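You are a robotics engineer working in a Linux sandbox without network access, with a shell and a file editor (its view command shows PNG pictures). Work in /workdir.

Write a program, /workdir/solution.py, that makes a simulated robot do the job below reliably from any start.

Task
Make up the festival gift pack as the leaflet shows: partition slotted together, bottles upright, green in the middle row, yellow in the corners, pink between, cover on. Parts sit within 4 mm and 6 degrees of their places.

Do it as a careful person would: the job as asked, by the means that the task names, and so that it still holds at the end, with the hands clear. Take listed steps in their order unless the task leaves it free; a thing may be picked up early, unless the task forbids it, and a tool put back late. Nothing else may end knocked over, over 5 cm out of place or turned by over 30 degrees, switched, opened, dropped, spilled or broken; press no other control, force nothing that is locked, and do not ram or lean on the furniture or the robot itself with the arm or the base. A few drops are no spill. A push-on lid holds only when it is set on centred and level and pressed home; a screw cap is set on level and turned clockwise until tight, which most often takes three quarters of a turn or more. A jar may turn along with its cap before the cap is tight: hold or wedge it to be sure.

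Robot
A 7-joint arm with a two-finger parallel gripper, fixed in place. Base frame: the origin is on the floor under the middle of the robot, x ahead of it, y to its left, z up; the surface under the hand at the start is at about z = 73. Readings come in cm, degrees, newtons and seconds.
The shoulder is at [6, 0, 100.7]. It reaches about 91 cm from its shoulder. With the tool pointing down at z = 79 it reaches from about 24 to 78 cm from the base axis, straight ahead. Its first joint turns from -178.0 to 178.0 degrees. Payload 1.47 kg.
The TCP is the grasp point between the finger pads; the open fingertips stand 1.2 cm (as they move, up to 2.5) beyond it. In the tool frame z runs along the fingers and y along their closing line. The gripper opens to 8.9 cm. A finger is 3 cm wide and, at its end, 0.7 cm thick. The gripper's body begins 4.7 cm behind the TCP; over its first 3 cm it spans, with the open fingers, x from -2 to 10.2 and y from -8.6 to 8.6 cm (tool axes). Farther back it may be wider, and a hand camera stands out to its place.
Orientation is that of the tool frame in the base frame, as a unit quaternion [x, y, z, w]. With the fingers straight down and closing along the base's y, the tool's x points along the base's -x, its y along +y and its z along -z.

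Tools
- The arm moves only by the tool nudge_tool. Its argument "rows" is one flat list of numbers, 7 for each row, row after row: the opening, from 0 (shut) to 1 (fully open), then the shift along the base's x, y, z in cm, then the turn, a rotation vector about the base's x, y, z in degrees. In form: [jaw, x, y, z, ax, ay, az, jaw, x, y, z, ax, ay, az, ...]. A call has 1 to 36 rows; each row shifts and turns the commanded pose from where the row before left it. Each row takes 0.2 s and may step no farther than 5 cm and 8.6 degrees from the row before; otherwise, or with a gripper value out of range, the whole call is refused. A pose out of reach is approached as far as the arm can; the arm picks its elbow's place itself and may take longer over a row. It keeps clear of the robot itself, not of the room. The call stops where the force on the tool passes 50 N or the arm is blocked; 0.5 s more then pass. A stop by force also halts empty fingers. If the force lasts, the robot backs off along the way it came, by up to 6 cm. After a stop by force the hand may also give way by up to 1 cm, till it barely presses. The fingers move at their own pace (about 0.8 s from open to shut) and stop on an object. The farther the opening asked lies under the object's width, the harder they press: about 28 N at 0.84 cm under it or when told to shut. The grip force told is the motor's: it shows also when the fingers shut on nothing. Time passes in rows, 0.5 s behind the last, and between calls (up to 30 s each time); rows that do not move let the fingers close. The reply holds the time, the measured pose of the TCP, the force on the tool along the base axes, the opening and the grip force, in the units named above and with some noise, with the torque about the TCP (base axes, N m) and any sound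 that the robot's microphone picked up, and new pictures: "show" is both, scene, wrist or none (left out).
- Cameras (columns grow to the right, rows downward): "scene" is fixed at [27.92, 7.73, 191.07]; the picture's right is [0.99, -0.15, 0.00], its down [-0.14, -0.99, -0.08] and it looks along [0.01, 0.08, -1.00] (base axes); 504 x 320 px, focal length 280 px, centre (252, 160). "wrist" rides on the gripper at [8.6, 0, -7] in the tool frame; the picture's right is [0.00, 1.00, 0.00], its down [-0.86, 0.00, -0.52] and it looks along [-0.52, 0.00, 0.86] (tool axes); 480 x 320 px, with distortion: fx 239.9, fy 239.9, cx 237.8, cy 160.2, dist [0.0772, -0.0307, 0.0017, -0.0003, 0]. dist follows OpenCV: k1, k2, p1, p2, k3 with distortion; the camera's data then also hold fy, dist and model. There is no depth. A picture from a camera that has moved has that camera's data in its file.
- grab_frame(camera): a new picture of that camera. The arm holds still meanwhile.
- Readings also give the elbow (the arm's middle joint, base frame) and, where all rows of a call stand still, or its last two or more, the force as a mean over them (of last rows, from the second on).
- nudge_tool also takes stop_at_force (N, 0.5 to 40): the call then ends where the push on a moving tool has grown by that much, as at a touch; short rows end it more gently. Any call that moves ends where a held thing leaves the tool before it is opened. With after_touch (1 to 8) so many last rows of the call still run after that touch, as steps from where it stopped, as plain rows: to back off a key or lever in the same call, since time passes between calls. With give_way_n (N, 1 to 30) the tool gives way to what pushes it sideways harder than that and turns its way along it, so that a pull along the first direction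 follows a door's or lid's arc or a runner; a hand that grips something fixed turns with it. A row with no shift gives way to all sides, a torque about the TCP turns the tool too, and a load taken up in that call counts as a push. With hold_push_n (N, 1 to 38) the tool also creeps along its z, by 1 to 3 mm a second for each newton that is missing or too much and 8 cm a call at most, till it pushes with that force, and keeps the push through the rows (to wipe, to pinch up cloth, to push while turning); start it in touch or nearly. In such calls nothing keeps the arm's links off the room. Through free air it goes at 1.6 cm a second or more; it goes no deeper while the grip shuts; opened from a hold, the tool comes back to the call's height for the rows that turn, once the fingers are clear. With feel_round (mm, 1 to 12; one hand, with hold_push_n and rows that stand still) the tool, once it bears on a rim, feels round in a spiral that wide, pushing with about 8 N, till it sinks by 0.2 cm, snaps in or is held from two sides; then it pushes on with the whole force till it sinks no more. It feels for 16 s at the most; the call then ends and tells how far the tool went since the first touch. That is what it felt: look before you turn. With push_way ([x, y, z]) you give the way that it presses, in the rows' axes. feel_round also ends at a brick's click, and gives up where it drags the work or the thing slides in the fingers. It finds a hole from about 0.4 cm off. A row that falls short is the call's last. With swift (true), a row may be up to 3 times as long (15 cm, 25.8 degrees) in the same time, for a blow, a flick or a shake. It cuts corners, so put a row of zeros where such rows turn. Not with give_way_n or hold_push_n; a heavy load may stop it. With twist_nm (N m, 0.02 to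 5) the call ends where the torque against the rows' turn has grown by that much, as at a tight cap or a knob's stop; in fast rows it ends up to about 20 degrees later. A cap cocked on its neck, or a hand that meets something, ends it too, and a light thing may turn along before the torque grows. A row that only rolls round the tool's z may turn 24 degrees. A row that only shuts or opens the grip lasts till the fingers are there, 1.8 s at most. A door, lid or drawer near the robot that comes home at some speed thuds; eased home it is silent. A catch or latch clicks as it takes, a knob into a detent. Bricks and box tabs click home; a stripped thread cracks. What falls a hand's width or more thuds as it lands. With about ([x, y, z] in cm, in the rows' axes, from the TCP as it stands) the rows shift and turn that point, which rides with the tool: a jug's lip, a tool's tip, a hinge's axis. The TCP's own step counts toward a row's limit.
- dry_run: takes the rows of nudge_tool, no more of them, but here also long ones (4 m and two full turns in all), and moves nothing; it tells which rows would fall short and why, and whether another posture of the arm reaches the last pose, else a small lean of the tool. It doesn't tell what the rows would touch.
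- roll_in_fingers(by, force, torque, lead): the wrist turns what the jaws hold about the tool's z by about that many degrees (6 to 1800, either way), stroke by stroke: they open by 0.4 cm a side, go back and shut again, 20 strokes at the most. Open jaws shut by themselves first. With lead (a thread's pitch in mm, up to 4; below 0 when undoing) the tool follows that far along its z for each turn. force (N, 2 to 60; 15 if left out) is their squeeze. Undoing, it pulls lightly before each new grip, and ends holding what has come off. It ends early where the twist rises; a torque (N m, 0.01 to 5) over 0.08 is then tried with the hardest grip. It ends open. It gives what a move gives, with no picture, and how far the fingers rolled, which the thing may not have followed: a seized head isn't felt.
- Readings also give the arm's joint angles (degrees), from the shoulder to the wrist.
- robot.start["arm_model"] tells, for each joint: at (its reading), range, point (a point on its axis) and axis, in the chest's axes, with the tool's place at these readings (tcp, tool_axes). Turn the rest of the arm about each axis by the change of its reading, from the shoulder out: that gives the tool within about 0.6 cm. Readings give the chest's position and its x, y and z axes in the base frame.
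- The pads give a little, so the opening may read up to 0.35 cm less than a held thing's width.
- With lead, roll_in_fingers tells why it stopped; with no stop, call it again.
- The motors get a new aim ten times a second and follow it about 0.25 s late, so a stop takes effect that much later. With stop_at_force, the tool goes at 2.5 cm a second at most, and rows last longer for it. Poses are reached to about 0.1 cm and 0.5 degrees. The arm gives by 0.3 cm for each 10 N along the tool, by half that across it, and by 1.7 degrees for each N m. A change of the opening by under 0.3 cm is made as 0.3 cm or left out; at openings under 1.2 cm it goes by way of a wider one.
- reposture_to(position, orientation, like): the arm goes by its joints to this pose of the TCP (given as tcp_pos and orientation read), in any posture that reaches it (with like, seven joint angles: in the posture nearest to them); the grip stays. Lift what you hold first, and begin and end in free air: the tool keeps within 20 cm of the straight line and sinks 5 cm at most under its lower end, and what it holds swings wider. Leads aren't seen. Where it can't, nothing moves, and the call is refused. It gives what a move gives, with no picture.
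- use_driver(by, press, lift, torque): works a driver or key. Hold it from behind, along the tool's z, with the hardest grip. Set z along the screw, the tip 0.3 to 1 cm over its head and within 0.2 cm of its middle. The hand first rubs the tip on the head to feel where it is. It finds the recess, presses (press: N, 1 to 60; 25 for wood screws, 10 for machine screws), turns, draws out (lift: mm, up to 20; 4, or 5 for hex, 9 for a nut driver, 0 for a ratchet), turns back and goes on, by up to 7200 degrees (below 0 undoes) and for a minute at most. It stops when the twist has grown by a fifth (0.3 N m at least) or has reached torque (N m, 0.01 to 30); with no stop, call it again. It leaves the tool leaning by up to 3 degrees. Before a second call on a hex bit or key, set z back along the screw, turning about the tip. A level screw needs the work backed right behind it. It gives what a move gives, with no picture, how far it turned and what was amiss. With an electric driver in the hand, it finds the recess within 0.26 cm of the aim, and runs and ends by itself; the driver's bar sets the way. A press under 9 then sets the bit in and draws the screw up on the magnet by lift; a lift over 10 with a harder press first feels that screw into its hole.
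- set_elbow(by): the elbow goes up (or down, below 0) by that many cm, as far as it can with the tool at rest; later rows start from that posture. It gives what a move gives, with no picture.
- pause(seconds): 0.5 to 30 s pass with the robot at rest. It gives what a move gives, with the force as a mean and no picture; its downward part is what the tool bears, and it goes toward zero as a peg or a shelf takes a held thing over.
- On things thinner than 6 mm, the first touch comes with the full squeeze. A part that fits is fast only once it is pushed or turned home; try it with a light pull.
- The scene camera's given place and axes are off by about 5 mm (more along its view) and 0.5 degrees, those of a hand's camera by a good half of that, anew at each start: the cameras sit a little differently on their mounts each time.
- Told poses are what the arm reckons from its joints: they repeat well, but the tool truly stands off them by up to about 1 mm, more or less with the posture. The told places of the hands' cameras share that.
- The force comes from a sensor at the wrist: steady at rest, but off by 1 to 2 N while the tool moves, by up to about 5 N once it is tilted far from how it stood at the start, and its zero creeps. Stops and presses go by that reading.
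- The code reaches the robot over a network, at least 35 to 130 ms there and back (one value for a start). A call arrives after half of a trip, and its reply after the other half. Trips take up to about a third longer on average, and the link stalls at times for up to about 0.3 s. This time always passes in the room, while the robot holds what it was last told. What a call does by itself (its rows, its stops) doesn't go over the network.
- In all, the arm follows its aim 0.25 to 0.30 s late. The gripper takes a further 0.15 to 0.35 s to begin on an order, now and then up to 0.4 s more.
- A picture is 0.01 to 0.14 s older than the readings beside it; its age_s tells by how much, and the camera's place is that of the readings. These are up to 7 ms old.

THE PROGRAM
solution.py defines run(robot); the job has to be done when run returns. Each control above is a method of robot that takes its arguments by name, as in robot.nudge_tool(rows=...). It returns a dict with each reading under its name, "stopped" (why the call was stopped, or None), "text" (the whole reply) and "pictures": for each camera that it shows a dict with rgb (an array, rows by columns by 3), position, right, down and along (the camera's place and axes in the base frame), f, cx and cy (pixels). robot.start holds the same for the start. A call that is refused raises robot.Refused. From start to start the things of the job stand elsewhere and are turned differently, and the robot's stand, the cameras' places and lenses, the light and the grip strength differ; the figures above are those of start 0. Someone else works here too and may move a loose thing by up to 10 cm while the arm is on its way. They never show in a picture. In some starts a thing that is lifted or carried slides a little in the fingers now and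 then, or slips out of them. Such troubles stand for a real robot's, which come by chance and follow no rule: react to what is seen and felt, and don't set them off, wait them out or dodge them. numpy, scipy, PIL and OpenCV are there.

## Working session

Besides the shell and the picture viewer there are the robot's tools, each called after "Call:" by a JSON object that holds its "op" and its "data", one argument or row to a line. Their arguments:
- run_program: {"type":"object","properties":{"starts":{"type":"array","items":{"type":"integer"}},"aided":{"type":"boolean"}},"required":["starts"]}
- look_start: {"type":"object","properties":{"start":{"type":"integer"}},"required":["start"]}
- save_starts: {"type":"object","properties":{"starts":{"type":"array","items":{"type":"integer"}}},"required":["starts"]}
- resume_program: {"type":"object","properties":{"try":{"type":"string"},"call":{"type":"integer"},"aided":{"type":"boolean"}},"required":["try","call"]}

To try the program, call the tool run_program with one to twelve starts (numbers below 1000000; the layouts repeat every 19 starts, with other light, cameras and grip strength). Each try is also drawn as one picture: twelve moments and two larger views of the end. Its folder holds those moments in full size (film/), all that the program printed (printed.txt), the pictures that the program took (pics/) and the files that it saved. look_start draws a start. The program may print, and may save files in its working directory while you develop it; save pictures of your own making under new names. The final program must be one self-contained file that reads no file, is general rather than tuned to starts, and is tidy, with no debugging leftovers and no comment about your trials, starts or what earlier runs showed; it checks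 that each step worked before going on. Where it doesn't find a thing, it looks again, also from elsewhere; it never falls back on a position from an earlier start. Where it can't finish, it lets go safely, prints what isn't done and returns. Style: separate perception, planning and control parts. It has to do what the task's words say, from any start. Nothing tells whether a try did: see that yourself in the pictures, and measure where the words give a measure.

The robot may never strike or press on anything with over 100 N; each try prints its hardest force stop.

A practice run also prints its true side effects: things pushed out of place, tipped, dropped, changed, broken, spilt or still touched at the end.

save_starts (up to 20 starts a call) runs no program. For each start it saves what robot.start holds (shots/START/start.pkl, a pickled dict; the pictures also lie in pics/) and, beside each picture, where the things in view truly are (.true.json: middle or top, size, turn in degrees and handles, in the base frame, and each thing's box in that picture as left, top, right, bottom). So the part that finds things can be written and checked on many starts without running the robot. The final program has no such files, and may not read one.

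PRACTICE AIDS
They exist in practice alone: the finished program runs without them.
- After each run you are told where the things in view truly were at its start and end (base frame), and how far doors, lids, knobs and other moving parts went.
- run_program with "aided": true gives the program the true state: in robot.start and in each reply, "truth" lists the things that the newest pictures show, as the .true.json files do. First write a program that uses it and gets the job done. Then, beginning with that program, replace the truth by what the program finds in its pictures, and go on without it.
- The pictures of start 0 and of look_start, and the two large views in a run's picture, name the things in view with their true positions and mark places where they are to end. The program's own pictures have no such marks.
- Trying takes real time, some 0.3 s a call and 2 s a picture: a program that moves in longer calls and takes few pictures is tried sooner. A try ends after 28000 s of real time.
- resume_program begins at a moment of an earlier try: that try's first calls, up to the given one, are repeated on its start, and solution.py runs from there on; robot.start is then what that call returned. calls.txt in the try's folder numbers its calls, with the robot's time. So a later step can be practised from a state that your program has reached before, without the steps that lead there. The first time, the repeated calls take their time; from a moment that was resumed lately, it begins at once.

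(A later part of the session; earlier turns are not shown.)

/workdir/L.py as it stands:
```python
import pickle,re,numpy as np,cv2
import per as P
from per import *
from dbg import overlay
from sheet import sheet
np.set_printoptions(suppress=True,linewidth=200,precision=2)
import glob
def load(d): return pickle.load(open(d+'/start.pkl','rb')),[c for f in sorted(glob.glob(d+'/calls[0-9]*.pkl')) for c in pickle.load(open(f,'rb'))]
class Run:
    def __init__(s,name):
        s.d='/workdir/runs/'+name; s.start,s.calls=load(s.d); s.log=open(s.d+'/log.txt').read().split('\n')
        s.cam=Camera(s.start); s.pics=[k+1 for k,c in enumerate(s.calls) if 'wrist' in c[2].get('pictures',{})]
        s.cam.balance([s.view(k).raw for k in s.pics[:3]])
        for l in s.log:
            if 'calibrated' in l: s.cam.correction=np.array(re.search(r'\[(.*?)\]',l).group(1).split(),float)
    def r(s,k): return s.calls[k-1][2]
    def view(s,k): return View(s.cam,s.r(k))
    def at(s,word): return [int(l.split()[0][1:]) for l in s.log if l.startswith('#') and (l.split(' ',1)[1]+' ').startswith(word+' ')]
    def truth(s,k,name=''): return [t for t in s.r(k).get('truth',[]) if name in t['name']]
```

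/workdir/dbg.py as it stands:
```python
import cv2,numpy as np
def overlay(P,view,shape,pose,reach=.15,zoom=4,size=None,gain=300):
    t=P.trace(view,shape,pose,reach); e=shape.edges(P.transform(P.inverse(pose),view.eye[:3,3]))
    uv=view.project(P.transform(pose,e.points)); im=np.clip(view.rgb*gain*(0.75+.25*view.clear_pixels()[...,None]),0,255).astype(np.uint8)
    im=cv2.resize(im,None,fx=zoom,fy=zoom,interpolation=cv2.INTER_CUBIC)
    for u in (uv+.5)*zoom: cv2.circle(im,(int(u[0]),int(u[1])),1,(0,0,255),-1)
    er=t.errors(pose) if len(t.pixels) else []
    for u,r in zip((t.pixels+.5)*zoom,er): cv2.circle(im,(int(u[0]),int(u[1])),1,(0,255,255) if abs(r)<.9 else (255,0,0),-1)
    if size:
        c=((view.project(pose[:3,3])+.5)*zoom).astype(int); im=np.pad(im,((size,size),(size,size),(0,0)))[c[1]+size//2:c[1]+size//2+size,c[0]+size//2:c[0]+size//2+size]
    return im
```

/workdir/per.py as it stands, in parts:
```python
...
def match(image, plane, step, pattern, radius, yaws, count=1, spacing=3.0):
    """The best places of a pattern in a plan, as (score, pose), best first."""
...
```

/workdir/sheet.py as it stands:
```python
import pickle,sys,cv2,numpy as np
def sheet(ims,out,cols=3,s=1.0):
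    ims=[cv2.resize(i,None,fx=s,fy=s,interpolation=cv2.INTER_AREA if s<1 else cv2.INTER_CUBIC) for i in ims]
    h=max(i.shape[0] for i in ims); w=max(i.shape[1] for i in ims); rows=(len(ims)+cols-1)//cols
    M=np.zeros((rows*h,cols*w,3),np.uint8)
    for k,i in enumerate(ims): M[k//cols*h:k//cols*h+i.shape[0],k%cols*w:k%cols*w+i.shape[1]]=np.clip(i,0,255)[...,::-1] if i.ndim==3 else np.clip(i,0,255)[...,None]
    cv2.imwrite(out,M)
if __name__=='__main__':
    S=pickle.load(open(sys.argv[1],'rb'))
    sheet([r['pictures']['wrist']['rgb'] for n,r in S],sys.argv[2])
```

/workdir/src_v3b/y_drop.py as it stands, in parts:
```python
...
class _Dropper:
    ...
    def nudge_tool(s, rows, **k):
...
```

View /workdir/v/a.png

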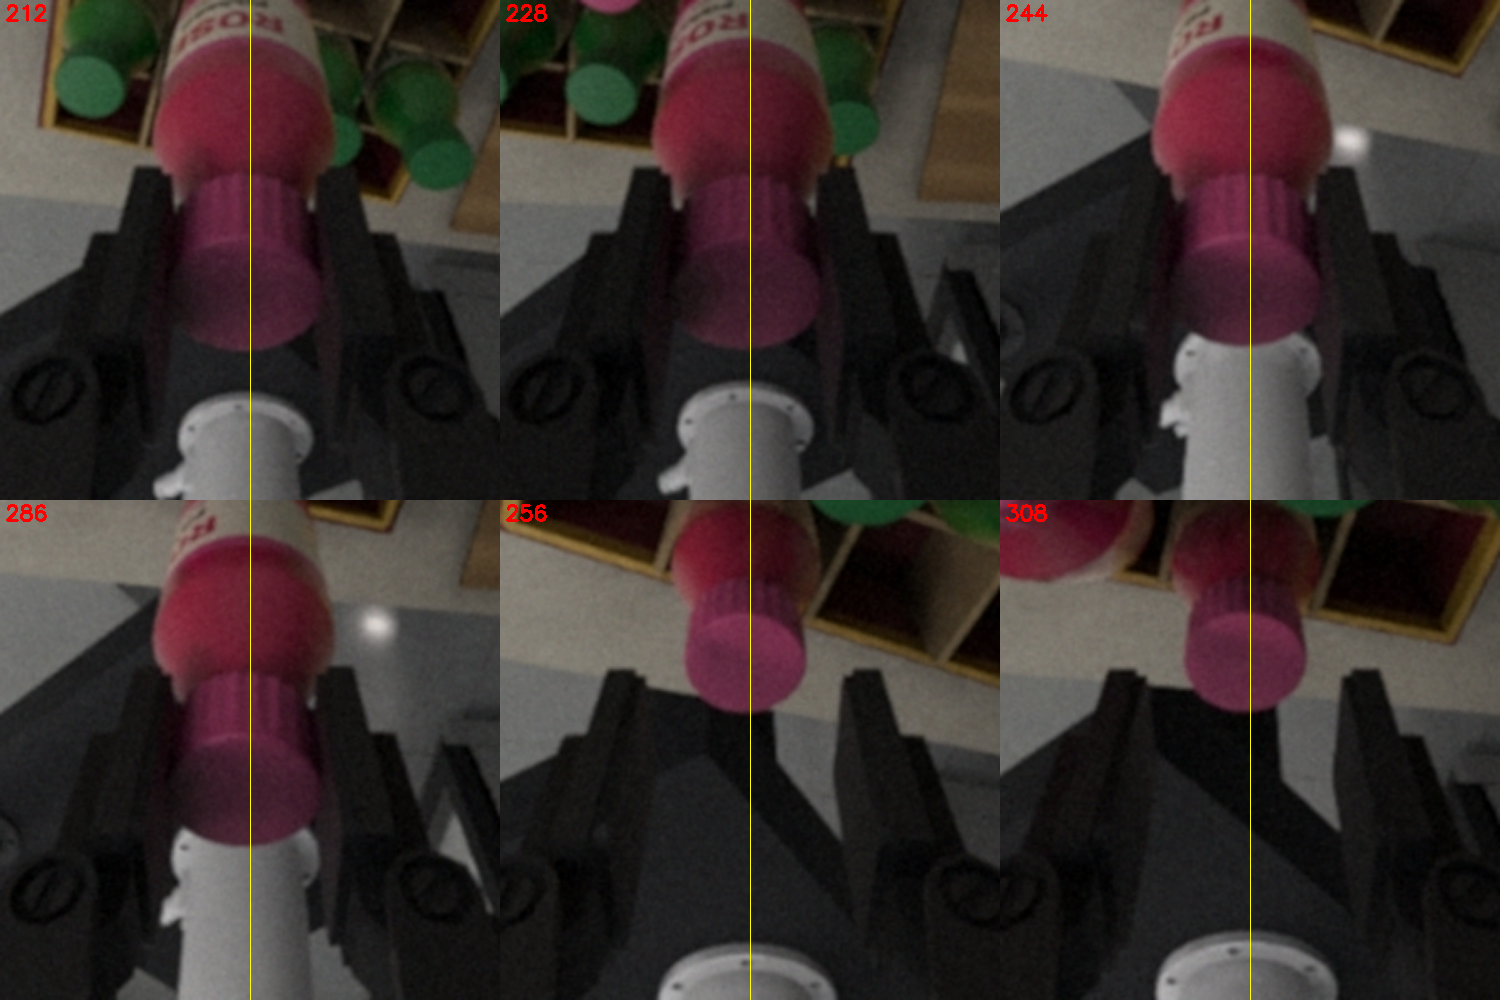

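```bash
cd /workdir; head -12 runs/035_start48/printed.txt; python - <<'E'
from L import *
R=Run('033_start48')
calls=[(n,a) for n,a,r in R.calls[286:294]]
for k in range(287,295):
    n,a,r=R.calls[k-1]
    rows=np.array(a.get('rows',[0]*7)).reshape(-1,7)
    print(k,n,len(rows),'jaw',rows[-1,0].round(2),'sum',rows[:,1:4].sum(0),{x:a[x] for x in a if x in('stop_at_force','show')},'| pos',r['tcp_pos'],'gap',r['finger_gap'],'F',r['wrist_force'],(r['stopped'] or '')[:20],r['joint angles'])
open('solution.py','w').write(f'''
CALLS={calls!r}
def run(robot):
    for n,a in CALLS:
        if n=='nudge_tool': a['show']='wrist'
        r=getattr(robot,n)(**a)
        print(n,r['time_s'],r['tcp_pos'],r['finger_gap'],r['wrist_force'],[(t['centre'],t['tilt']) for t in r.get('truth',[]) if 'rose' in t['name'] and t['centre'][0]<33],[t['yaw'] for t in r.get('truth',[]) if 'short' in t['name']])
''')
E
```

```text
held 622.9 [26.54, 33.31, 86.82] 2.88 [-0.95, -0.47, -1.16] [266. 261.]
plain 624.7 [26.54, 33.31, 86.8] 3.79 [-0.93, -0.38, -0.89] [254.2 261. ]
  up 626.3 [26.51, 33.23, 87.76] 3.79 [-0.52, -0.42, -1.87] [255. 261.]
  wait 629.9 [26.51, 33.23, 87.76] 3.79 [-0.54, -0.41, -1.96] [255. 261.]
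  down 631.5 [26.51, 33.31, 86.79] 3.79 [-0.98, -0.16, -0.1] [254. 262.]
  shut 633.9 [26.51, 33.31, 86.8] 2.93 [-1.19, -0.05, 0.24] [267. 263.]
  reset 636.8 [26.55, 33.31, 86.82] 2.88 [-1.01, 0.11, -1.27] [267. 263.]
wait 638.6 [26.55, 33.31, 86.82] 3.79 [-1.1, 0.09, -0.34] [255. 261.]
wait 643.2 [26.55, 33.31, 86.82] 3.79 [-1.06, 0.08, -0.27] [255. 261.]
  up 644.9 [26.51, 33.28, 87.82] 3.79 [-0.79, -0.43, -0.56] [254. 244.]
  wait 648.4 [26.51, 33.28, 87.81] 3.79 [-0.76, -0.43, -0.68] [254. 244.]
  down 650.0 [26.51, 33.26, 86.76] 3.79 [-1.08, -0.19, -0.22] [255. 261.]
287 nudge_tool 3 jaw 0.0 sum [ 0.02 -0.08  0.  ] {} | pos [29.8, 29.06, 100.97] gap 2.88 F [-0.7, -0.2, -2.1]  [25.0, -21.4, 22.3, 129.4, 8.3, 70.7, -7.5]
288 nudge_tool 14 jaw 0.0 sum [ 0.   0.  -6.6] {'stop_at_force': 5.0} | pos [29.77, 29.01, 94.38] gap 2.88 F [-0.8, -0.1, -1.8]  [25.2, -18.3, 23.8, 137.9, 8.4, 59.2, -7.0]
289 nudge_tool 29 jaw 0.0 sum [ 0.   0.  -8.1] {'stop_at_force': 3.5} | pos [29.77, 29.03, 86.79] gap 2.88 F [-0.6, -0.6, 0.1] stopped in row 28: t [24.8, -10.5, 26.0, 144.9, 6.4, 44.7, -4.9]
290 nudge_tool 5 jaw 0.0 sum [ 0.05 -0.04 -0.68] {'stop_at_force': 7.0} | pos [29.8, 29.02, 86.79] gap 2.88 F [-1.1, -0.5, 0.6] stopped in row 4: th [24.8, -10.4, 25.9, 144.9, 6.5, 44.7, -5.2]
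291 nudge_tool 4 jaw 0.43 sum [0. 0. 0.] {} | pos [29.8, 29.02, 86.79] gap 3.79 F [-0.8, -0.5, 0.2]  [24.7, -10.4, 25.9, 144.9, 6.5, 44.7, -4.7]
292 nudge_tool 7 jaw 0.43 sum [ 0.    0.   11.28] {} | pos [29.76, 28.99, 98.1] gap 3.79 F [-1.2, -0.3, -0.3]  [25.3, -20.5, 22.7, 133.5, 8.6, 65.7, -7.1]
293 reposture_to 1 jaw 0 sum [0 0 0] {} | pos [28.92, 26.63, 100.05] gap 3.79 F [-0.5, -0.2, -0.4]  [48.9, -47.4, 0.4, 160.8, 0.5, 37.5, 0.0]
294 nudge_tool 3 jaw 1.0 sum [-0.  0.  0.] {'show': 'wrist'} | pos [28.9, 26.59, 100.09] gap 8.83 F [-1.1, -0.6, -0.3]  [48.8, -47.4, 0.5, 160.6, 0.5, 37.9, -0.1]
```

Call:
{"op": "resume_program", "data": {
  "try": "033_start48",
  "call": 286,
  "aided": true
}}

```text
start 48: the program ran to its end; ended at 693 s after 8 calls; force stops 0; side effects: none; picture: runs/036_start48/film.png
truly, at the start (base frame, cm): gift pack base middle [32.2, 34.4, 76.0], turned -51.0 degrees; gift pack cover middle [15.1, 64.0, 79.5], turned -42.0 degrees; long partition strip middle [6.4, 54.2, 76.8], turned -42.0 degrees; long partition strip middle [7.9, 55.9, 76.8], turned -42.0 degrees; short partition strip middle [1.8, 49.1, 76.8], turned -42.0 degrees; short partition strip middle [3.3, 50.8, 76.8], turned -42.0 degrees; short partition strip middle [4.8, 52.5, 76.8], turned -42.0 degrees; mango sherbet bottle middle [44.7, 3.4, 80.0], turned 157.0 degrees; rose sherbet bottle middle [51.3, -0.2, 80.0], turned 65.0 degrees; rose sherbet bottle middle [56.5, 5.3, 80.0], turned 47.0 degrees; mango sherbet bottle middle [50.6, 10.8, 80.0], turned 56.0 degrees; khus sherbet bottle middle [38.3, 10.7, 80.0], turned 43.0 degrees; khus sherbet bottle middle [44.8, 16.3, 80.0], turned 65.0 degrees; khus sherbet bottle middle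 [50.0, 21.8, 80.0], turned 47.0 degrees; khus sherbet bottle middle [55.2, 27.3, 80.0], turned 29.0 degrees; mango sherbet bottle middle [55.8, 16.3, 80.0], turned 38.0 degrees
truly, at the end (base frame, cm): gift pack base middle [32.2, 34.4, 76.0], turned -51.0 degrees; gift pack cover middle [14.9, 63.8, 79.5], turned -42.0 degrees; long partition strip middle [34.4, 36.0, 76.8], turned -51.0 degrees; long partition strip middle [30.1, 32.8, 76.8], turned -51.0 degrees; short partition strip middle [32.2, 34.4, 76.8], turned -143.0 degrees; short partition strip middle [35.5, 30.2, 76.8], turned -142.0 degrees; short partition strip middle [28.9, 38.5, 76.8], turned -144.0 degrees; mango sherbet bottle middle [44.7, 3.4, 80.0], turned 157.0 degrees; rose sherbet bottle middle [29.5, 29.1, 80.0], turned 113.0 degrees; rose sherbet bottle middle [38.0, 35.5, 80.0], turned 92.0 degrees; mango sherbet bottle middle [50.6, 10.8, 80.0], turned 56.0 degrees; khus sherbet bottle middle [37.3, 28.1, 80.0], turned 67.0 degrees; khus sherbet bottle middle [31.1, 36.4, 80.2], turned 102.0 degrees; khus sherbet bottle middle [33.9, 32.3, 80.0], turned 72.0 degrees; khus sherbet bottle middle [27.3, 40.5, 80.0], turned 62.0 degrees; mango sherbet bottle middle [55.8, 16.3, 80.0], turned 38.0 degrees
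nudge_tool 675.1 [29.82, 29.07, 101.01] 2.88 [-0.9, -0.4, -2.0] [([29.8, 29.0, 94.2], 0)] [-143.0, -142.0, -144.0]
nudge_tool 678.5 [29.77, 29.02, 94.36] 2.88 [-0.7, 0.0, -1.5] [([29.7, 29.0, 87.6], 0)] [-143.0, -142.0, -144.0]
nudge_tool 684.7 [29.83, 29.05, 86.8] 2.83 [-1.1, -0.4, 0.3] [([29.7, 29.0, 80.0], 0)] [-143.0, -142.0, -144.0]
nudge_tool 686.1 [29.86, 29.02, 86.8] 2.83 [-0.7, -0.5, 0.5] [([29.7, 29.0, 80.0], 1)] [-143.0, -142.0, -144.0]
nudge_tool 687.9 [29.77, 29.04, 86.8] 3.79 [-0.7, -0.4, 0.0] [([29.5, 29.1, 80.0], 0)] [-143.0, -142.0, -144.0]
nudge_tool 689.9 [29.75, 29.02, 98.09] 3.79 [-1.0, -0.6, -0.7] [([29.5, 29.1, 80.0], 0)] [-143.0, -142.0, -144.0]
reposture_to 691.3 [28.97, 26.64, 100.05] 3.79 [-0.5, -0.4, -0.3] [([29.5, 29.1, 80.0], 0)] [-143.0, -142.0, -144.0]
nudge_tool 693.0 [28.98, 26.69, 100.08] 8.83 [-0.6, -0.5, 0.3] [([29.5, 29.1, 80.0], 0)] [-143.0, -142.0, -144.0]
```

```bash
cd /workdir; cat > solution.py <<'E'
import numpy as np
from scipy.spatial.transform import Rotation
def run(robot):
    st = {'aim': np.array(robot.start['tcp_pos'], float)}
    def go(jaw, goal=None, n=1, rest=0, turn=0, **o):
        d = (np.array(goal) - st['aim']) / n if goal is not None else np.zeros(3)
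        rows = [[jaw / 8.88, *d, 0, 0, turn / n]] * n + [[jaw / 8.88, 0, 0, 0, 0, 0, 0]] * rest
        r = robot.nudge_tool(rows=[float(x) for row in rows for x in row], **o)
        st['aim'] = np.array(r['tcp_pos'], float) if r['stopped'] else st['aim'] + d * n
        return r
    def bottle(r):
        return next(np.array(t['centre']) for t in r['truth'] if 'rose' in t['name'] and t['centre'][0] < 33)
    seat = np.array([29.8, 29.0, 86.8]); up = np.array([0, 0, 1.0])
    go(0, seat + 7.6 * up, 14, stop_at_force=5.0); go(0, seat + up, 14, stop_at_force=5.0)
    rng = np.random.default_rng(1); yaw = 0; depth = 0
    for k in range(72):
        press = k % 2
        go(0, seat + (depth - 0.5) * up, 10, stop_at_force=3.5)
        if press: go(0, seat + (depth - 0.7) * up, 5, stop_at_force=7.0)
        a = go(0, rest=1, show='wrist') if 0 else None
        r = go(3.8, rest=3, show='wrist'); b = bottle(r)
        r2 = go(3.8, st['aim'] + up, 2, rest=3)
        print(k, 'press' if press else '     ', 'depth', depth, 'yaw', round(yaw), 'moved', np.round(b[:2] - [29.75, 29.0], 2), 'Fz', r2['mean force'][2], flush=True)
        go(3.8, seat + 3 * up, 3)
        new = rng.uniform(-25, 25); r = go(3.8, None, 6, turn=new - yaw, rest=1, show='wrist'); yaw = new
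        b = bottle(r); depth = 0.35 * ((k + 1) // 2 % 2)
        at = np.r_[b[:2] + [0.05, 0.0], seat[2] + depth]
        go(3.8, at + 3 * up, 1); go(3.8, at, 4, rest=1); r = go(0, rest=5)
        go(0, at + up, 2); go(0, seat + (1 + depth) * up, 2, rest=1)
E
```

```text
(no output)
```

Call:
{"op": "resume_program", "data": {
  "try": "033_start48",
  "call": 286,
  "aided": true
}}

```text
start 48: the program ran to its end; ended at 1870 s after 758 calls; force stops 0; side effects: gift rose is still touched; picture: runs/037_start48/film.png
truly, at the start (base frame, cm): gift pack base middle [32.2, 34.4, 76.0], turned -51.0 degrees; gift pack cover middle [15.1, 64.0, 79.5], turned -42.0 degrees; long partition strip middle [6.4, 54.2, 76.8], turned -42.0 degrees; long partition strip middle [7.9, 55.9, 76.8], turned -42.0 degrees; short partition strip middle [1.8, 49.1, 76.8], turned -42.0 degrees; short partition strip middle [3.3, 50.8, 76.8], turned -42.0 degrees; short partition strip middle [4.8, 52.5, 76.8], turned -42.0 degrees; mango sherbet bottle middle [44.7, 3.4, 80.0], turned 157.0 degrees; rose sherbet bottle middle [51.3, -0.2, 80.0], turned 65.0 degrees; rose sherbet bottle middle [56.5, 5.3, 80.0], turned 47.0 degrees; mango sherbet bottle middle [50.6, 10.8, 80.0], turned 56.0 degrees; khus sherbet bottle middle [38.3, 10.7, 80.0], turned 43.0 degrees; khus sherbet bottle middle [44.8, 16.3, 80.0], turned 65.0 degrees; khus sherbet bottle middle [50.0, 21.8, 80.0], turned 47.0 degrees; khus sherbet bottle middle [55.2, 27.3, 80.0], turned 29.0 degrees; mango sherbet bottle middle [55.8, 16.3, 80.0], turned 38.0 degrees
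truly, at the end (base frame, cm): gift pack base middle [32.3, 34.4, 76.0], turned -51.0 degrees; gift pack cover middle [14.9, 63.8, 79.5], turned -42.0 degrees; long partition strip middle [34.4, 36.0, 76.8], turned -51.0 degrees; long partition strip middle [30.1, 32.8, 76.8], turned -51.0 degrees; short partition strip middle [32.2, 34.4, 76.8], turned -143.0 degrees; short partition strip middle [35.5, 30.2, 76.8], turned -142.0 degrees; short partition strip middle [28.9, 38.5, 76.8], turned -144.0 degrees; mango sherbet bottle middle [44.7, 3.4, 80.0], turned 157.0 degrees; rose sherbet bottle middle [29.8, 29.1, 80.9], turned 120.0 degrees; rose sherbet bottle middle [38.0, 35.5, 80.0], turned 92.0 degrees; mango sherbet bottle middle [50.6, 10.8, 80.0], turned 56.0 degrees; khus sherbet bottle middle [37.3, 28.1, 80.0], turned 67.0 degrees; khus sherbet bottle middle [31.1, 36.4, 80.2], turned 101.0 degrees; khus sherbet bottle middle [33.9, 32.3, 80.0], turned 72.0 degrees; khus sherbet bottle middle [27.3, 40.5, 80.0], turned 62.0 degrees; mango sherbet bottle middle [55.8, 16.3, 80.0], turned 38.0 degrees
 yaw 23 moved [-0.05  0.  ] Fz 0.57
26       depth 0.35 yaw 11 moved [0.05 0.  ] Fz 0.65
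27 press depth 0.35 yaw 2 moved [-0.05 -0.1 ] Fz 0.75
28       depth 0.0 yaw -11 moved [ 0.15 -0.1 ] Fz 0.93
29 press depth 0.0 yaw -17 moved [0.05 0.  ] Fz 0.7
30       depth 0.35 yaw 23 moved [-0.05  0.  ] Fz 0.98
31 press depth 0.35 yaw 1 moved [0.05 0.  ] Fz 0.95
32       depth 0.0 yaw -19 moved [0.05 0.  ] Fz 0.82
33 press depth 0.0 yaw 6 moved [-0.05  0.1 ] Fz 0.91
34       depth 0.35 yaw 14 moved [0.05 0.  ] Fz 0.95
35 press depth 0.35 yaw 6 moved [-0.05 -0.2 ] Fz 0.83
36       depth 0.0 yaw 21 moved [-0.05  0.  ] Fz 0.91
37 press depth 0.0 yaw -23 moved [-0.05 -0.1 ] Fz 1.26
38       depth 0.35 yaw 1 moved [0.05 0.  ] Fz 0.96
39 press depth 0.35 yaw -2 moved [-0.05 -0.1 ] Fz 0.97
40       depth 0.0 yaw -22 moved [0.15 0.  ] Fz 0.76
41 press depth 0.0 yaw 7 moved [-0.35  0.2 ] Fz 0.85
42       depth 0.35 yaw 18 moved [-0.05  0.  ] Fz 0.99
43 press depth 0.35 yaw 5 moved [0.05 0.  ] Fz 1.14
44       depth 0.0 yaw -12 moved [ 0.05 -0.1 ] Fz 1.45
45 press depth 0.0 yaw 17 moved [0.25 0.1 ] Fz 1.3
46       depth 0.35 yaw 0 moved [0.05 0.  ] Fz 1.12
47 press depth 0.35 yaw 1 moved [-0.05  0.  ] Fz 1.54
48       depth 0.0 yaw 13 moved [-0.05  0.  ] Fz 1.36
49 press depth 0.0 yaw -18 moved [ 0.05 -0.1 ] Fz 1.46
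50       depth 0.35 yaw 16 moved [0.05 0.  ] Fz 1.4
51 press depth 0.35 yaw 9 moved [0.05 0.  ] Fz 1.37
52       depth 0.0 yaw 14 moved [-0.15  0.  ] Fz 1.3
53 press depth 0.0 yaw -15 moved [ 0.05 -0.1 ] Fz 1.18
54       depth 0.35 yaw 15 moved [0.05 0.  ] Fz 1.56
55 press depth 0.35 yaw -15 moved [0.05 0.  ] Fz 1.39
56       depth 0.0 yaw -21 moved [ 0.05 -0.2 ] Fz 1.33
57 press depth 0.0 yaw 18 moved [0.05 0.  ] Fz 1.5
58       depth 0.35 yaw 18 moved [-0.05  0.  ] Fz 1.58
59 press depth 0.35 yaw 19 moved [0.05 0.  ] Fz 1.79
60       depth 0.0 yaw -1 moved [-0.15  0.2 ] Fz 1.44
61 press depth 0.0 yaw -11 moved [ 0.05 -0.1 ] Fz 1.46
62       depth 0.35 yaw -25 moved [0.05 0.  ] Fz 0.98
63 press depth 0.35 yaw 7 moved [-0.05  0.  ] Fz 1.57
64       depth 0.0 yaw 11 moved [-0.35  0.2 ] Fz 1.39
65 press depth 0.0 yaw 17 moved [-0.15  0.1 ] Fz 0.97
66       depth 0.35 yaw -11 moved [-0.05  0.  ] Fz 1.16
67 press depth 0.35 yaw -14 moved [0.05 0.  ] Fz 1.07
68       depth 0.0 yaw 7 moved [0.05 0.  ] Fz 1.13
69 press depth 0.0 yaw 15 moved [-0.05  0.1 ] Fz 1.04
70       depth 0.35 yaw 23 moved [0.05 0.  ] Fz 1.31
71 press depth 0.35 yaw -17 moved [0.05 0.  ] Fz 1.18
```

```bash
cd /workdir; python - <<'E'
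import re,numpy as np,collections
g=collections.defaultdict(list)
for l in open('runs/037_start48/printed.txt'):
    m=re.match(r'(\d+) (press|     ) depth (\S+) yaw (\S+) moved \[(.*?)\] Fz (\S+)',l)
    if m:
        d=np.array(m[5].split(),float)
        g[(m[2],float(m[3]))].append(round(float(np.hypot(*d)),2))
        if int(m[1])<26: print(l.rstrip())
for k,v in g.items(): print(k,sorted(v))
E
```

```text
0       depth 0 yaw 0 moved [-0.45  0.2 ] Fz -1.45
1 press depth 0.0 yaw 1 moved [ 0.05 -0.1 ] Fz -0.2
2       depth 0.35 yaw 23 moved [0.05 0.  ] Fz -0.39
3 press depth 0.35 yaw -18 moved [-0.05  0.  ] Fz -0.03
4       depth 0.0 yaw 22 moved [0.15 0.  ] Fz -0.27
5 press depth 0.0 yaw -9 moved [ 0.15 -0.2 ] Fz -0.37
6       depth 0.35 yaw -4 moved [-0.05  0.1 ] Fz -0.44
7 press depth 0.35 yaw 16 moved [ 0.05 -0.1 ] Fz -0.5
8       depth 0.0 yaw -5 moved [0.05 0.  ] Fz -0.54
9 press depth 0.0 yaw 2 moved [-0.25  0.2 ] Fz -0.55
10       depth 0.35 yaw -24 moved [-0.05  0.  ] Fz -0.64
11 press depth 0.35 yaw 13 moved [ 0.05 -0.1 ] Fz -0.47
12       depth 0.0 yaw 2 moved [-0.05  0.1 ] Fz -0.51
13 press depth 0.0 yaw -9 moved [0.25 0.  ] Fz -0.11
14       depth 0.35 yaw 14 moved [0.05 0.  ] Fz -0.19
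15 press depth 0.35 yaw -10 moved [-0.15 -0.1 ] Fz -0.14
16       depth 0.0 yaw -2 moved [-0.05  0.1 ] Fz 0.08
17 press depth 0.0 yaw -18 moved [ 0.15 -0.2 ] Fz 0.05
18       depth 0.35 yaw -5 moved [0.05 0.  ] Fz 0.05
19 press depth 0.35 yaw -15 moved [-0.05  0.  ] Fz -0.18
20       depth 0.0 yaw -12 moved [ 0.15 -0.1 ] Fz 0.41
21 press depth 0.0 yaw 13 moved [ 0.25 -0.1 ] Fz 0.11
22       depth 0.35 yaw -11 moved [-0.15 -0.1 ] Fz 0.19
23 press depth 0.35 yaw -1 moved [0.05 0.  ] Fz 0.45
24       depth 0.0 yaw 24 moved [ 0.05 -0.1 ] Fz 0.58
25 press depth 0.0 yaw 23 moved [-0.05  0.  ] Fz 0.57
('     ', 0.0) [0.05, 0.05, 0.05, 0.05, 0.05, 0.11, 0.11, 0.11, 0.11, 0.15, 0.15, 0.15, 0.18, 0.18, 0.21, 0.25, 0.4, 0.49]
('press', 0.0) [0.05, 0.05, 0.05, 0.11, 0.11, 0.11, 0.11, 0.11, 0.11, 0.11, 0.18, 0.25, 0.25, 0.25, 0.27, 0.27, 0.32, 0.4]
('     ', 0.35) [0.05, 0.05, 0.05, 0.05, 0.05, 0.05, 0.05, 0.05, 0.05, 0.05, 0.05, 0.05, 0.05, 0.05, 0.05, 0.05, 0.11, 0.18]
('press', 0.35) [0.05, 0.05, 0.05, 0.05, 0.05, 0.05, 0.05, 0.05, 0.05, 0.05, 0.05, 0.05, 0.11, 0.11, 0.11, 0.11, 0.18, 0.21]
```

```bash
cd /workdir; sed -i 's/depth = 0.35 \* ((k + 1) \/\/ 2 % 2)/depth = (0.2, -0.3, -0.6)[(k + 1) % 3]/; s/press = k % 2/press = 1/; s/range(72)/range(73)/; s/default_rng(1)/default_rng(2)/' solution.py; grep -n "depth = \|press = " solution.py; python - <<'E'
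import re,glob,numpy as np
zs=[]
for f in sorted(glob.glob('runs/0[123]*/log.txt')):
    if f[5:8] not in ('015','016','018','019','023','033'): continue
    kind=None; z=[]; sl=0
    for l in open(f):
        if ' gripped ' in l: kind='b' if ' gripped 2.' in l else 'o'
        if ' home ' in l and kind=='b':
            m=re.search(r'\[(.*?)\]',l); z.append(round(float(m[1].split()[2]),2))
        if 'slipped' in l and kind=='b': sl+=1
    big=[x for x in z if x>0.15]
    zs+=z
    if big or sl: print(f[5:18],len(z),big,'slipped out',sl)
print(len(zs))
E
```

```text
15:    rng = np.random.default_rng(2); yaw = 0; depth = 0
17:        press = 1
26:        b = bottle(r); depth = (0.2, -0.3, -0.6)[(k + 1) % 3]
016_start4/lo 12 [0.26, 0.23] slipped out 3
016_start9/lo 12 [0.49] slipped out 0
018_start21/l 12 [0.46] slipped out 0
018_start24/l 12 [0.6, 0.6, 0.26] slipped out 3
023_start10/l 12 [0.21, 0.37] slipped out 0
023_start13/l 12 [0.41, 0.45] slipped out 1
023_start36/l 12 [0.51, 0.73, 0.24, 0.16] slipped out 1
023_start38/l 12 [0.38, 0.17, 0.29] slipped out 0
023_start39/l 12 [] slipped out 1
023_start9/lo 12 [0.49, 0.3, 0.58, 0.56] slipped out 0
033_start46/l 12 [0.35] slipped out 1
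033_start48/l 12 [0.51, 0.41, 0.26] slipped out 1
033_start49/l 12 [0.52] slipped out 2
033_start51/l 12 [0.5, 0.46] slipped out 2
623
```

Call:
{"op": "resume_program", "data": {
  "try": "033_start48",
  "call": 286,
  "aided": true
}}

```text
start 48: the program ran to its end; ended at 1935 s after 805 calls; force stops 0; side effects: gift rose is still touched; picture: runs/038_start48/film.png
truly, at the start (base frame, cm): gift pack base middle [32.2, 34.4, 76.0], turned -51.0 degrees; gift pack cover middle [15.1, 64.0, 79.5], turned -42.0 degrees; long partition strip middle [6.4, 54.2, 76.8], turned -42.0 degrees; long partition strip middle [7.9, 55.9, 76.8], turned -42.0 degrees; short partition strip middle [1.8, 49.1, 76.8], turned -42.0 degrees; short partition strip middle [3.3, 50.8, 76.8], turned -42.0 degrees; short partition strip middle [4.8, 52.5, 76.8], turned -42.0 degrees; mango sherbet bottle middle [44.7, 3.4, 80.0], turned 157.0 degrees; rose sherbet bottle middle [51.3, -0.2, 80.0], turned 65.0 degrees; rose sherbet bottle middle [56.5, 5.3, 80.0], turned 47.0 degrees; mango sherbet bottle middle [50.6, 10.8, 80.0], turned 56.0 degrees; khus sherbet bottle middle [38.3, 10.7, 80.0], turned 43.0 degrees; khus sherbet bottle middle [44.8, 16.3, 80.0], turned 65.0 degrees; khus sherbet bottle middle [50.0, 21.8, 80.0], turned 47.0 degrees; khus sherbet bottle middle [55.2, 27.3, 80.0], turned 29.0 degrees; mango sherbet bottle middle [55.8, 16.3, 80.0], turned 38.0 degrees
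truly, at the end (base frame, cm): gift pack base middle [32.3, 34.4, 76.0], turned -51.0 degrees; gift pack cover middle [14.9, 63.8, 79.5], turned -42.0 degrees; long partition strip middle [34.4, 36.0, 76.8], turned -51.0 degrees; long partition strip middle [30.1, 32.8, 76.8], turned -51.0 degrees; short partition strip middle [32.2, 34.4, 76.8], turned -143.0 degrees; short partition strip middle [35.6, 30.2, 76.8], turned -142.0 degrees; short partition strip middle [28.9, 38.5, 76.8], turned -144.0 degrees; mango sherbet bottle middle [44.7, 3.4, 80.0], turned 157.0 degrees; rose sherbet bottle middle [29.8, 29.0, 81.0], turned 112.0 degrees; rose sherbet bottle middle [38.0, 35.5, 80.0], turned 92.0 degrees; mango sherbet bottle middle [50.6, 10.8, 80.0], turned 56.0 degrees; khus sherbet bottle middle [37.3, 28.1, 80.0], turned 67.0 degrees; khus sherbet bottle middle [31.1, 36.4, 80.2], turned 101.0 degrees; khus sherbet bottle middle [33.9, 32.3, 80.0], turned 72.0 degrees; khus sherbet bottle middle [27.3, 40.5, 80.0], turned 62.0 degrees; mango sherbet bottle middle [55.8, 16.3, 80.0], turned 38.0 degrees
 -0.6 yaw 21 moved [0.05 0.  ] Fz 0.85
27 press depth 0.2 yaw -1 moved [-0.05  0.  ] Fz 1.07
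28 press depth -0.3 yaw 10 moved [0.05 0.  ] Fz 0.96
29 press depth -0.6 yaw -20 moved [-0.05  0.1 ] Fz 1.1
30 press depth 0.2 yaw -20 moved [0.05 0.  ] Fz 1.1
31 press depth -0.3 yaw -15 moved [0.05 0.  ] Fz 1.04
32 press depth -0.6 yaw 19 moved [-0.05  0.  ] Fz 0.77
33 press depth 0.2 yaw 9 moved [0.05 0.  ] Fz 0.92
34 press depth -0.3 yaw 17 moved [-0.05 -0.1 ] Fz 1.04
35 press depth -0.6 yaw 7 moved [0.05 0.  ] Fz 1.18
36 press depth 0.2 yaw -5 moved [-0.05  0.  ] Fz 0.92
37 press depth -0.3 yaw 1 moved [0.15 0.  ] Fz 0.95
38 press depth -0.6 yaw 5 moved [-0.05  0.  ] Fz 0.9
39 press depth 0.2 yaw 18 moved [-0.05  0.  ] Fz 0.86
40 press depth -0.3 yaw -3 moved [0.05 0.  ] Fz 1.02
41 press depth -0.6 yaw 20 moved [0.05 0.  ] Fz 1.32
42 press depth 0.2 yaw 6 moved [0.05 0.  ] Fz 1.43
43 press depth -0.3 yaw 16 moved [-0.15 -0.1 ] Fz 1.28
44 press depth -0.6 yaw 0 moved [0.05 0.  ] Fz 1.16
45 press depth 0.2 yaw 10 moved [0.05 0.  ] Fz 1.31
46 press depth -0.3 yaw -8 moved [-0.05  0.  ] Fz 1.4
47 press depth -0.6 yaw 1 moved [0.05 0.1 ] Fz 1.37
48 press depth 0.2 yaw -14 moved [-0.05  0.  ] Fz 1.29
49 press depth -0.3 yaw -20 moved [0.05 0.  ] Fz 1.29
50 press depth -0.6 yaw -23 moved [0.05 0.  ] Fz 1.42
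51 press depth 0.2 yaw 10 moved [0.05 0.  ] Fz 1.23
52 press depth -0.3 yaw -2 moved [0.05 0.  ] Fz 1.69
53 press depth -0.6 yaw 20 moved [-0.05  0.  ] Fz 1.35
54 press depth 0.2 yaw 17 moved [0.05 0.  ] Fz 1.59
55 press depth -0.3 yaw -6 moved [0.05 0.  ] Fz 1.61
56 press depth -0.6 yaw 24 moved [0.05 0.1 ] Fz 1.39
57 press depth 0.2 yaw 5 moved [-0.05  0.  ] Fz 1.54
58 press depth -0.3 yaw 13 moved [-0.05  0.  ] Fz 1.51
59 press depth -0.6 yaw -5 moved [ 0.05 -0.1 ] Fz 1.46
60 press depth 0.2 yaw -15 moved [-0.05  0.  ] Fz 1.23
61 press depth -0.3 yaw -16 moved [-0.05  0.  ] Fz 1.29
62 press depth -0.6 yaw -16 moved [0.05 0.  ] Fz 1.32
63 press depth 0.2 yaw 5 moved [0.05 0.  ] Fz 1.28
64 press depth -0.3 yaw -19 moved [0.05 0.  ] Fz 1.05
65 press depth -0.6 yaw -24 moved [-0.05  0.  ] Fz 1.12
66 press depth 0.2 yaw 17 moved [0.05 0.  ] Fz 0.96
67 press depth -0.3 yaw -20 moved [0.05 0.  ] Fz 1.32
68 press depth -0.6 yaw -2 moved [-0.05  0.  ] Fz 1.28
69 press depth 0.2 yaw -1 moved [ 0.05 -0.1 ] Fz 1.32
70 press depth -0.3 yaw 6 moved [-0.05  0.  ] Fz 1.42
71 press depth -0.6 yaw 0 moved [0.05 0.1 ] Fz 1.34
72 press depth 0.2 yaw 22 moved [-0.05 -0.1 ] Fz 1.38
```

```bash
cd /workdir; cat > t66.py <<'E'
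import re,numpy as np,collections,sys
g=collections.defaultdict(list)
for l in open(sys.argv[1]):
    m=re.match(r'(\d+) (press|     ) depth (\S+) yaw (\S+) moved \[(.*?)\] Fz (\S+)',l)
    if m and int(m[1]):
        d=np.array(m[5].split(),float)
        g[(m[2],float(m[3]))].append(round(float(np.hypot(*d)),2))
for k,v in g.items(): print(k,sorted(v))
E
python t66.py runs/038_start48/printed.txt
```

```text
('press', -0.3) [0.05, 0.05, 0.05, 0.05, 0.05, 0.05, 0.05, 0.05, 0.05, 0.05, 0.05, 0.05, 0.05, 0.05, 0.05, 0.05, 0.05, 0.05, 0.11, 0.11, 0.11, 0.15, 0.15, 0.18]
('press', -0.6) [0.05, 0.05, 0.05, 0.05, 0.05, 0.05, 0.05, 0.05, 0.05, 0.05, 0.05, 0.05, 0.05, 0.05, 0.05, 0.11, 0.11, 0.11, 0.11, 0.11, 0.11, 0.11, 0.11, 0.15]
('press', 0.2) [0.05, 0.05, 0.05, 0.05, 0.05, 0.05, 0.05, 0.05, 0.05, 0.05, 0.05, 0.05, 0.05, 0.05, 0.05, 0.05, 0.05, 0.05, 0.11, 0.11, 0.11, 0.11, 0.11, 0.15]
```

```bash
cd /workdir; cat > t67.py <<'E'
from L import *
import os
for f in sorted(glob.glob('runs/0[0123]*/log.txt')):
    if f[5:8] not in ('013','014','015','016','018','019','023','033'): continue
    d=os.path.dirname(f); kind=None; ev=[]
    L=open(f).read().split('\n')
    for i,l in enumerate(L):
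        if ' gripped ' in l: kind='bottle' if ' gripped 2.' in l else 'cover' if ' gripped 3.' in l else 'strip'; g=l.split()[0]
        if 'MISHAP' in l and ('slipped' in l or 'left the' in l or 'stopped' in l):
            prev=[x for x in L[max(0,i-2):i] if x.startswith('   #')]
            ev.append((kind,g,l.split()[0],prev[-1][3:110] if prev else l[:80]))
    for e in ev:
        if e[0]!='strip': print(d[5:],*e)
E
python t67.py; cat src/y_drop.py
```

```text
014_start3 bottle #251 #252 #252 t=647.0 [51.46, 24.51, 93.38] gap 0.0 stop=stopped in row 6: the held thing left the tool; the command
014_start3 bottle #268 #269 #269 t=680.2 [51.26, 24.53, 93.83] gap 0.0 stop=stopped in row 6: the held thing left the tool; the command
014_start5 bottle #233 #234 #234 t=566.5 [73.14, 28.2, 95.76] gap 0.0 stop=stopped in row 8: the held thing left the tool; the commande
015_start12 cover #335 #341 #341 t=915.9 [36.21, 46.55, 90.5] gap 4.77 stop=stopped in row 1: the force on the tool passed its limit at
016_start4 bottle #155 #156 #156 t=384.5 [47.16, 4.29, 92.89] gap 0.0 stop=stopped in row 6: the held thing left the tool; the commande
016_start4 bottle #172 #174 #174 t=423.9 [39.94, 31.03, 101.09] gap 0.0 stop=stopped in row 14: the held thing left the tool; the comma
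016_start4 bottle #281 #282 #282 t=700.1 [66.45, 18.43, 93.29] gap 0.0 stop=stopped in row 6: the held thing left the tool; the command
018_start21 bottle #354 #358 #358 t=862.0 [41.22, 6.45, 98.23] gap 3.01 stop=stopped in row 11: the force on the tool passed its limit a
018_start21 bottle #384 #388 #388 t=937.5 [41.04, 6.42, 98.15] gap 3.01 stop=stopped in row 11: the force on the tool passed its limit a
018_start21 bottle #414 #418 #418 t=1011.8 [40.97, 6.39, 98.24] gap 3.01 stop=stopped in row 11: the force on the tool passed its limit 
018_start21 bottle #443 #447 #447 t=1083.4 [41.06, 6.35, 98.32] gap 2.91 stop=stopped in row 11: the force on the tool passed its limit 
018_start24 bottle #140 #141 #141 t=356.9 [61.57, 38.82, 94.08] gap 0.0 stop=stopped in row 7: the held thing left the tool; the command
018_start24 bottle #236 #237 #237 t=590.8 [58.38, 9.96, 91.55] gap 0.0 stop=stopped in row 5: the held thing left the tool; the commande
018_start24 bottle #254 #255 #255 t=629.5 [58.38, 9.96, 91.98] gap 0.0 stop=stopped in row 5: the held thing left the tool; the commande
023_start13 bottle #141 #142 #142 t=351.0 [49.86, 30.92, 92.92] gap 0.0 stop=stopped in row 6: the held thing left the tool; the command
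023_start36 bottle #217 #218 #218 t=540.1 [72.34, 12.39, 95.39] gap 0.0 stop=stopped in row 7: the held thing left the tool; the command
023_start39 bottle #324 #325 #325 t=820.5 [51.92, 19.73, 92.41] gap 0.0 stop=stopped in row 6: the held thing left the tool; the command
033_start46 bottle #228 #229 #229 t=584.6 [63.51, -22.11, 92.48] gap 0.0 stop=stopped in row 6: the held thing left the tool; the comman
033_start48 bottle #129 #130 #130 t=304.0 [50.14, 21.78, 94.04] gap 0.0 stop=stopped in row 7: the held thing left the tool; the command
033_start49 bottle #264 #265 #265 t=646.2 [78.09, 8.66, 91.95] gap 0.0 stop=stopped in row 5: the held thing left the tool; the commande
033_start49 bottle #329 #330 #330 t=809.1 [68.02, 8.88, 93.34] gap 0.0 stop=stopped in row 6: the held thing left the tool; the commande
033_start51 bottle #301 #302 #302 t=721.9 [60.4, 30.39, 91.98] gap 0.0 stop=stopped in row 5: the held thing left the tool; the commande
033_start51 bottle #366 #367 #367 t=879.5 [50.16, 19.73, 91.8] gap 0.0 stop=stopped in row 5: the held thing left the tool; the commande


# ---- development: drops parts on purpose, by opening the fingers ----
import random
DROP = dict(strip=1.0, bottle=0.6, cover=1.0, early=0.4, skip=True)
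class _Dropper:
    def __init__(s, robot):
        s._r = robot; s.start = robot.start; s.Refused = robot.Refused; s.left = None; s.job = None; s.done = set()
        s.rnd = random.Random(int(abs(sum(robot.start['tcp_pos'])) * 100) + SEED); s.load = None
    def __getattr__(s, name): return getattr(s._r, name)
    def nudge_tool(s, rows, **k):
        load = s.job.arm.load
        if load is not s.load:
            s.load = load; s.left = None
            key = len(s.job.to_do)
            if load and key not in s.done:
                s.done.add(key)
                kind = 'strip' if load.handling is STRIP else 'bottle' if load.handling is BOTTLE else 'cover'
                if s.rnd.random() < DROP[kind]:
                    s.left = s.rnd.choice([3, 4, 4, 5, 6]) if s.rnd.random() < DROP['early'] * (kind == 'strip') else s.rnd.randrange(7, 30)
        R = np.array(rows).reshape(-1, 7)
        if s.left is None or not load: return s._r.nudge_tool(rows=rows, **k)
        if s.left >= len(R):
            s.left -= len(R); return s._r.nudge_tool(rows=rows, **k)
        R = R[:s.left + 3].copy(); R[s.left:, 0] = (load.handling.width + 0.45) / FULL_GAP
        R = np.vstack([R, [R[-1, 0], 0, 0, 0, 0, 0, 0]]); n = s.left; s.left = None
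        s._r.nudge_tool(rows=R.ravel().tolist())
        r = dict(s._r.nudge_tool(rows=[0.0] * 7)); r['stopped'] = 'dropped on purpose'
        note('DROPPED', n, r['tcp_pos'])
        return r
_Job = Job
class Job(_Job):
    def __init__(s, robot):
        d = _Dropper(robot); super().__init__(d); d.job = s
```

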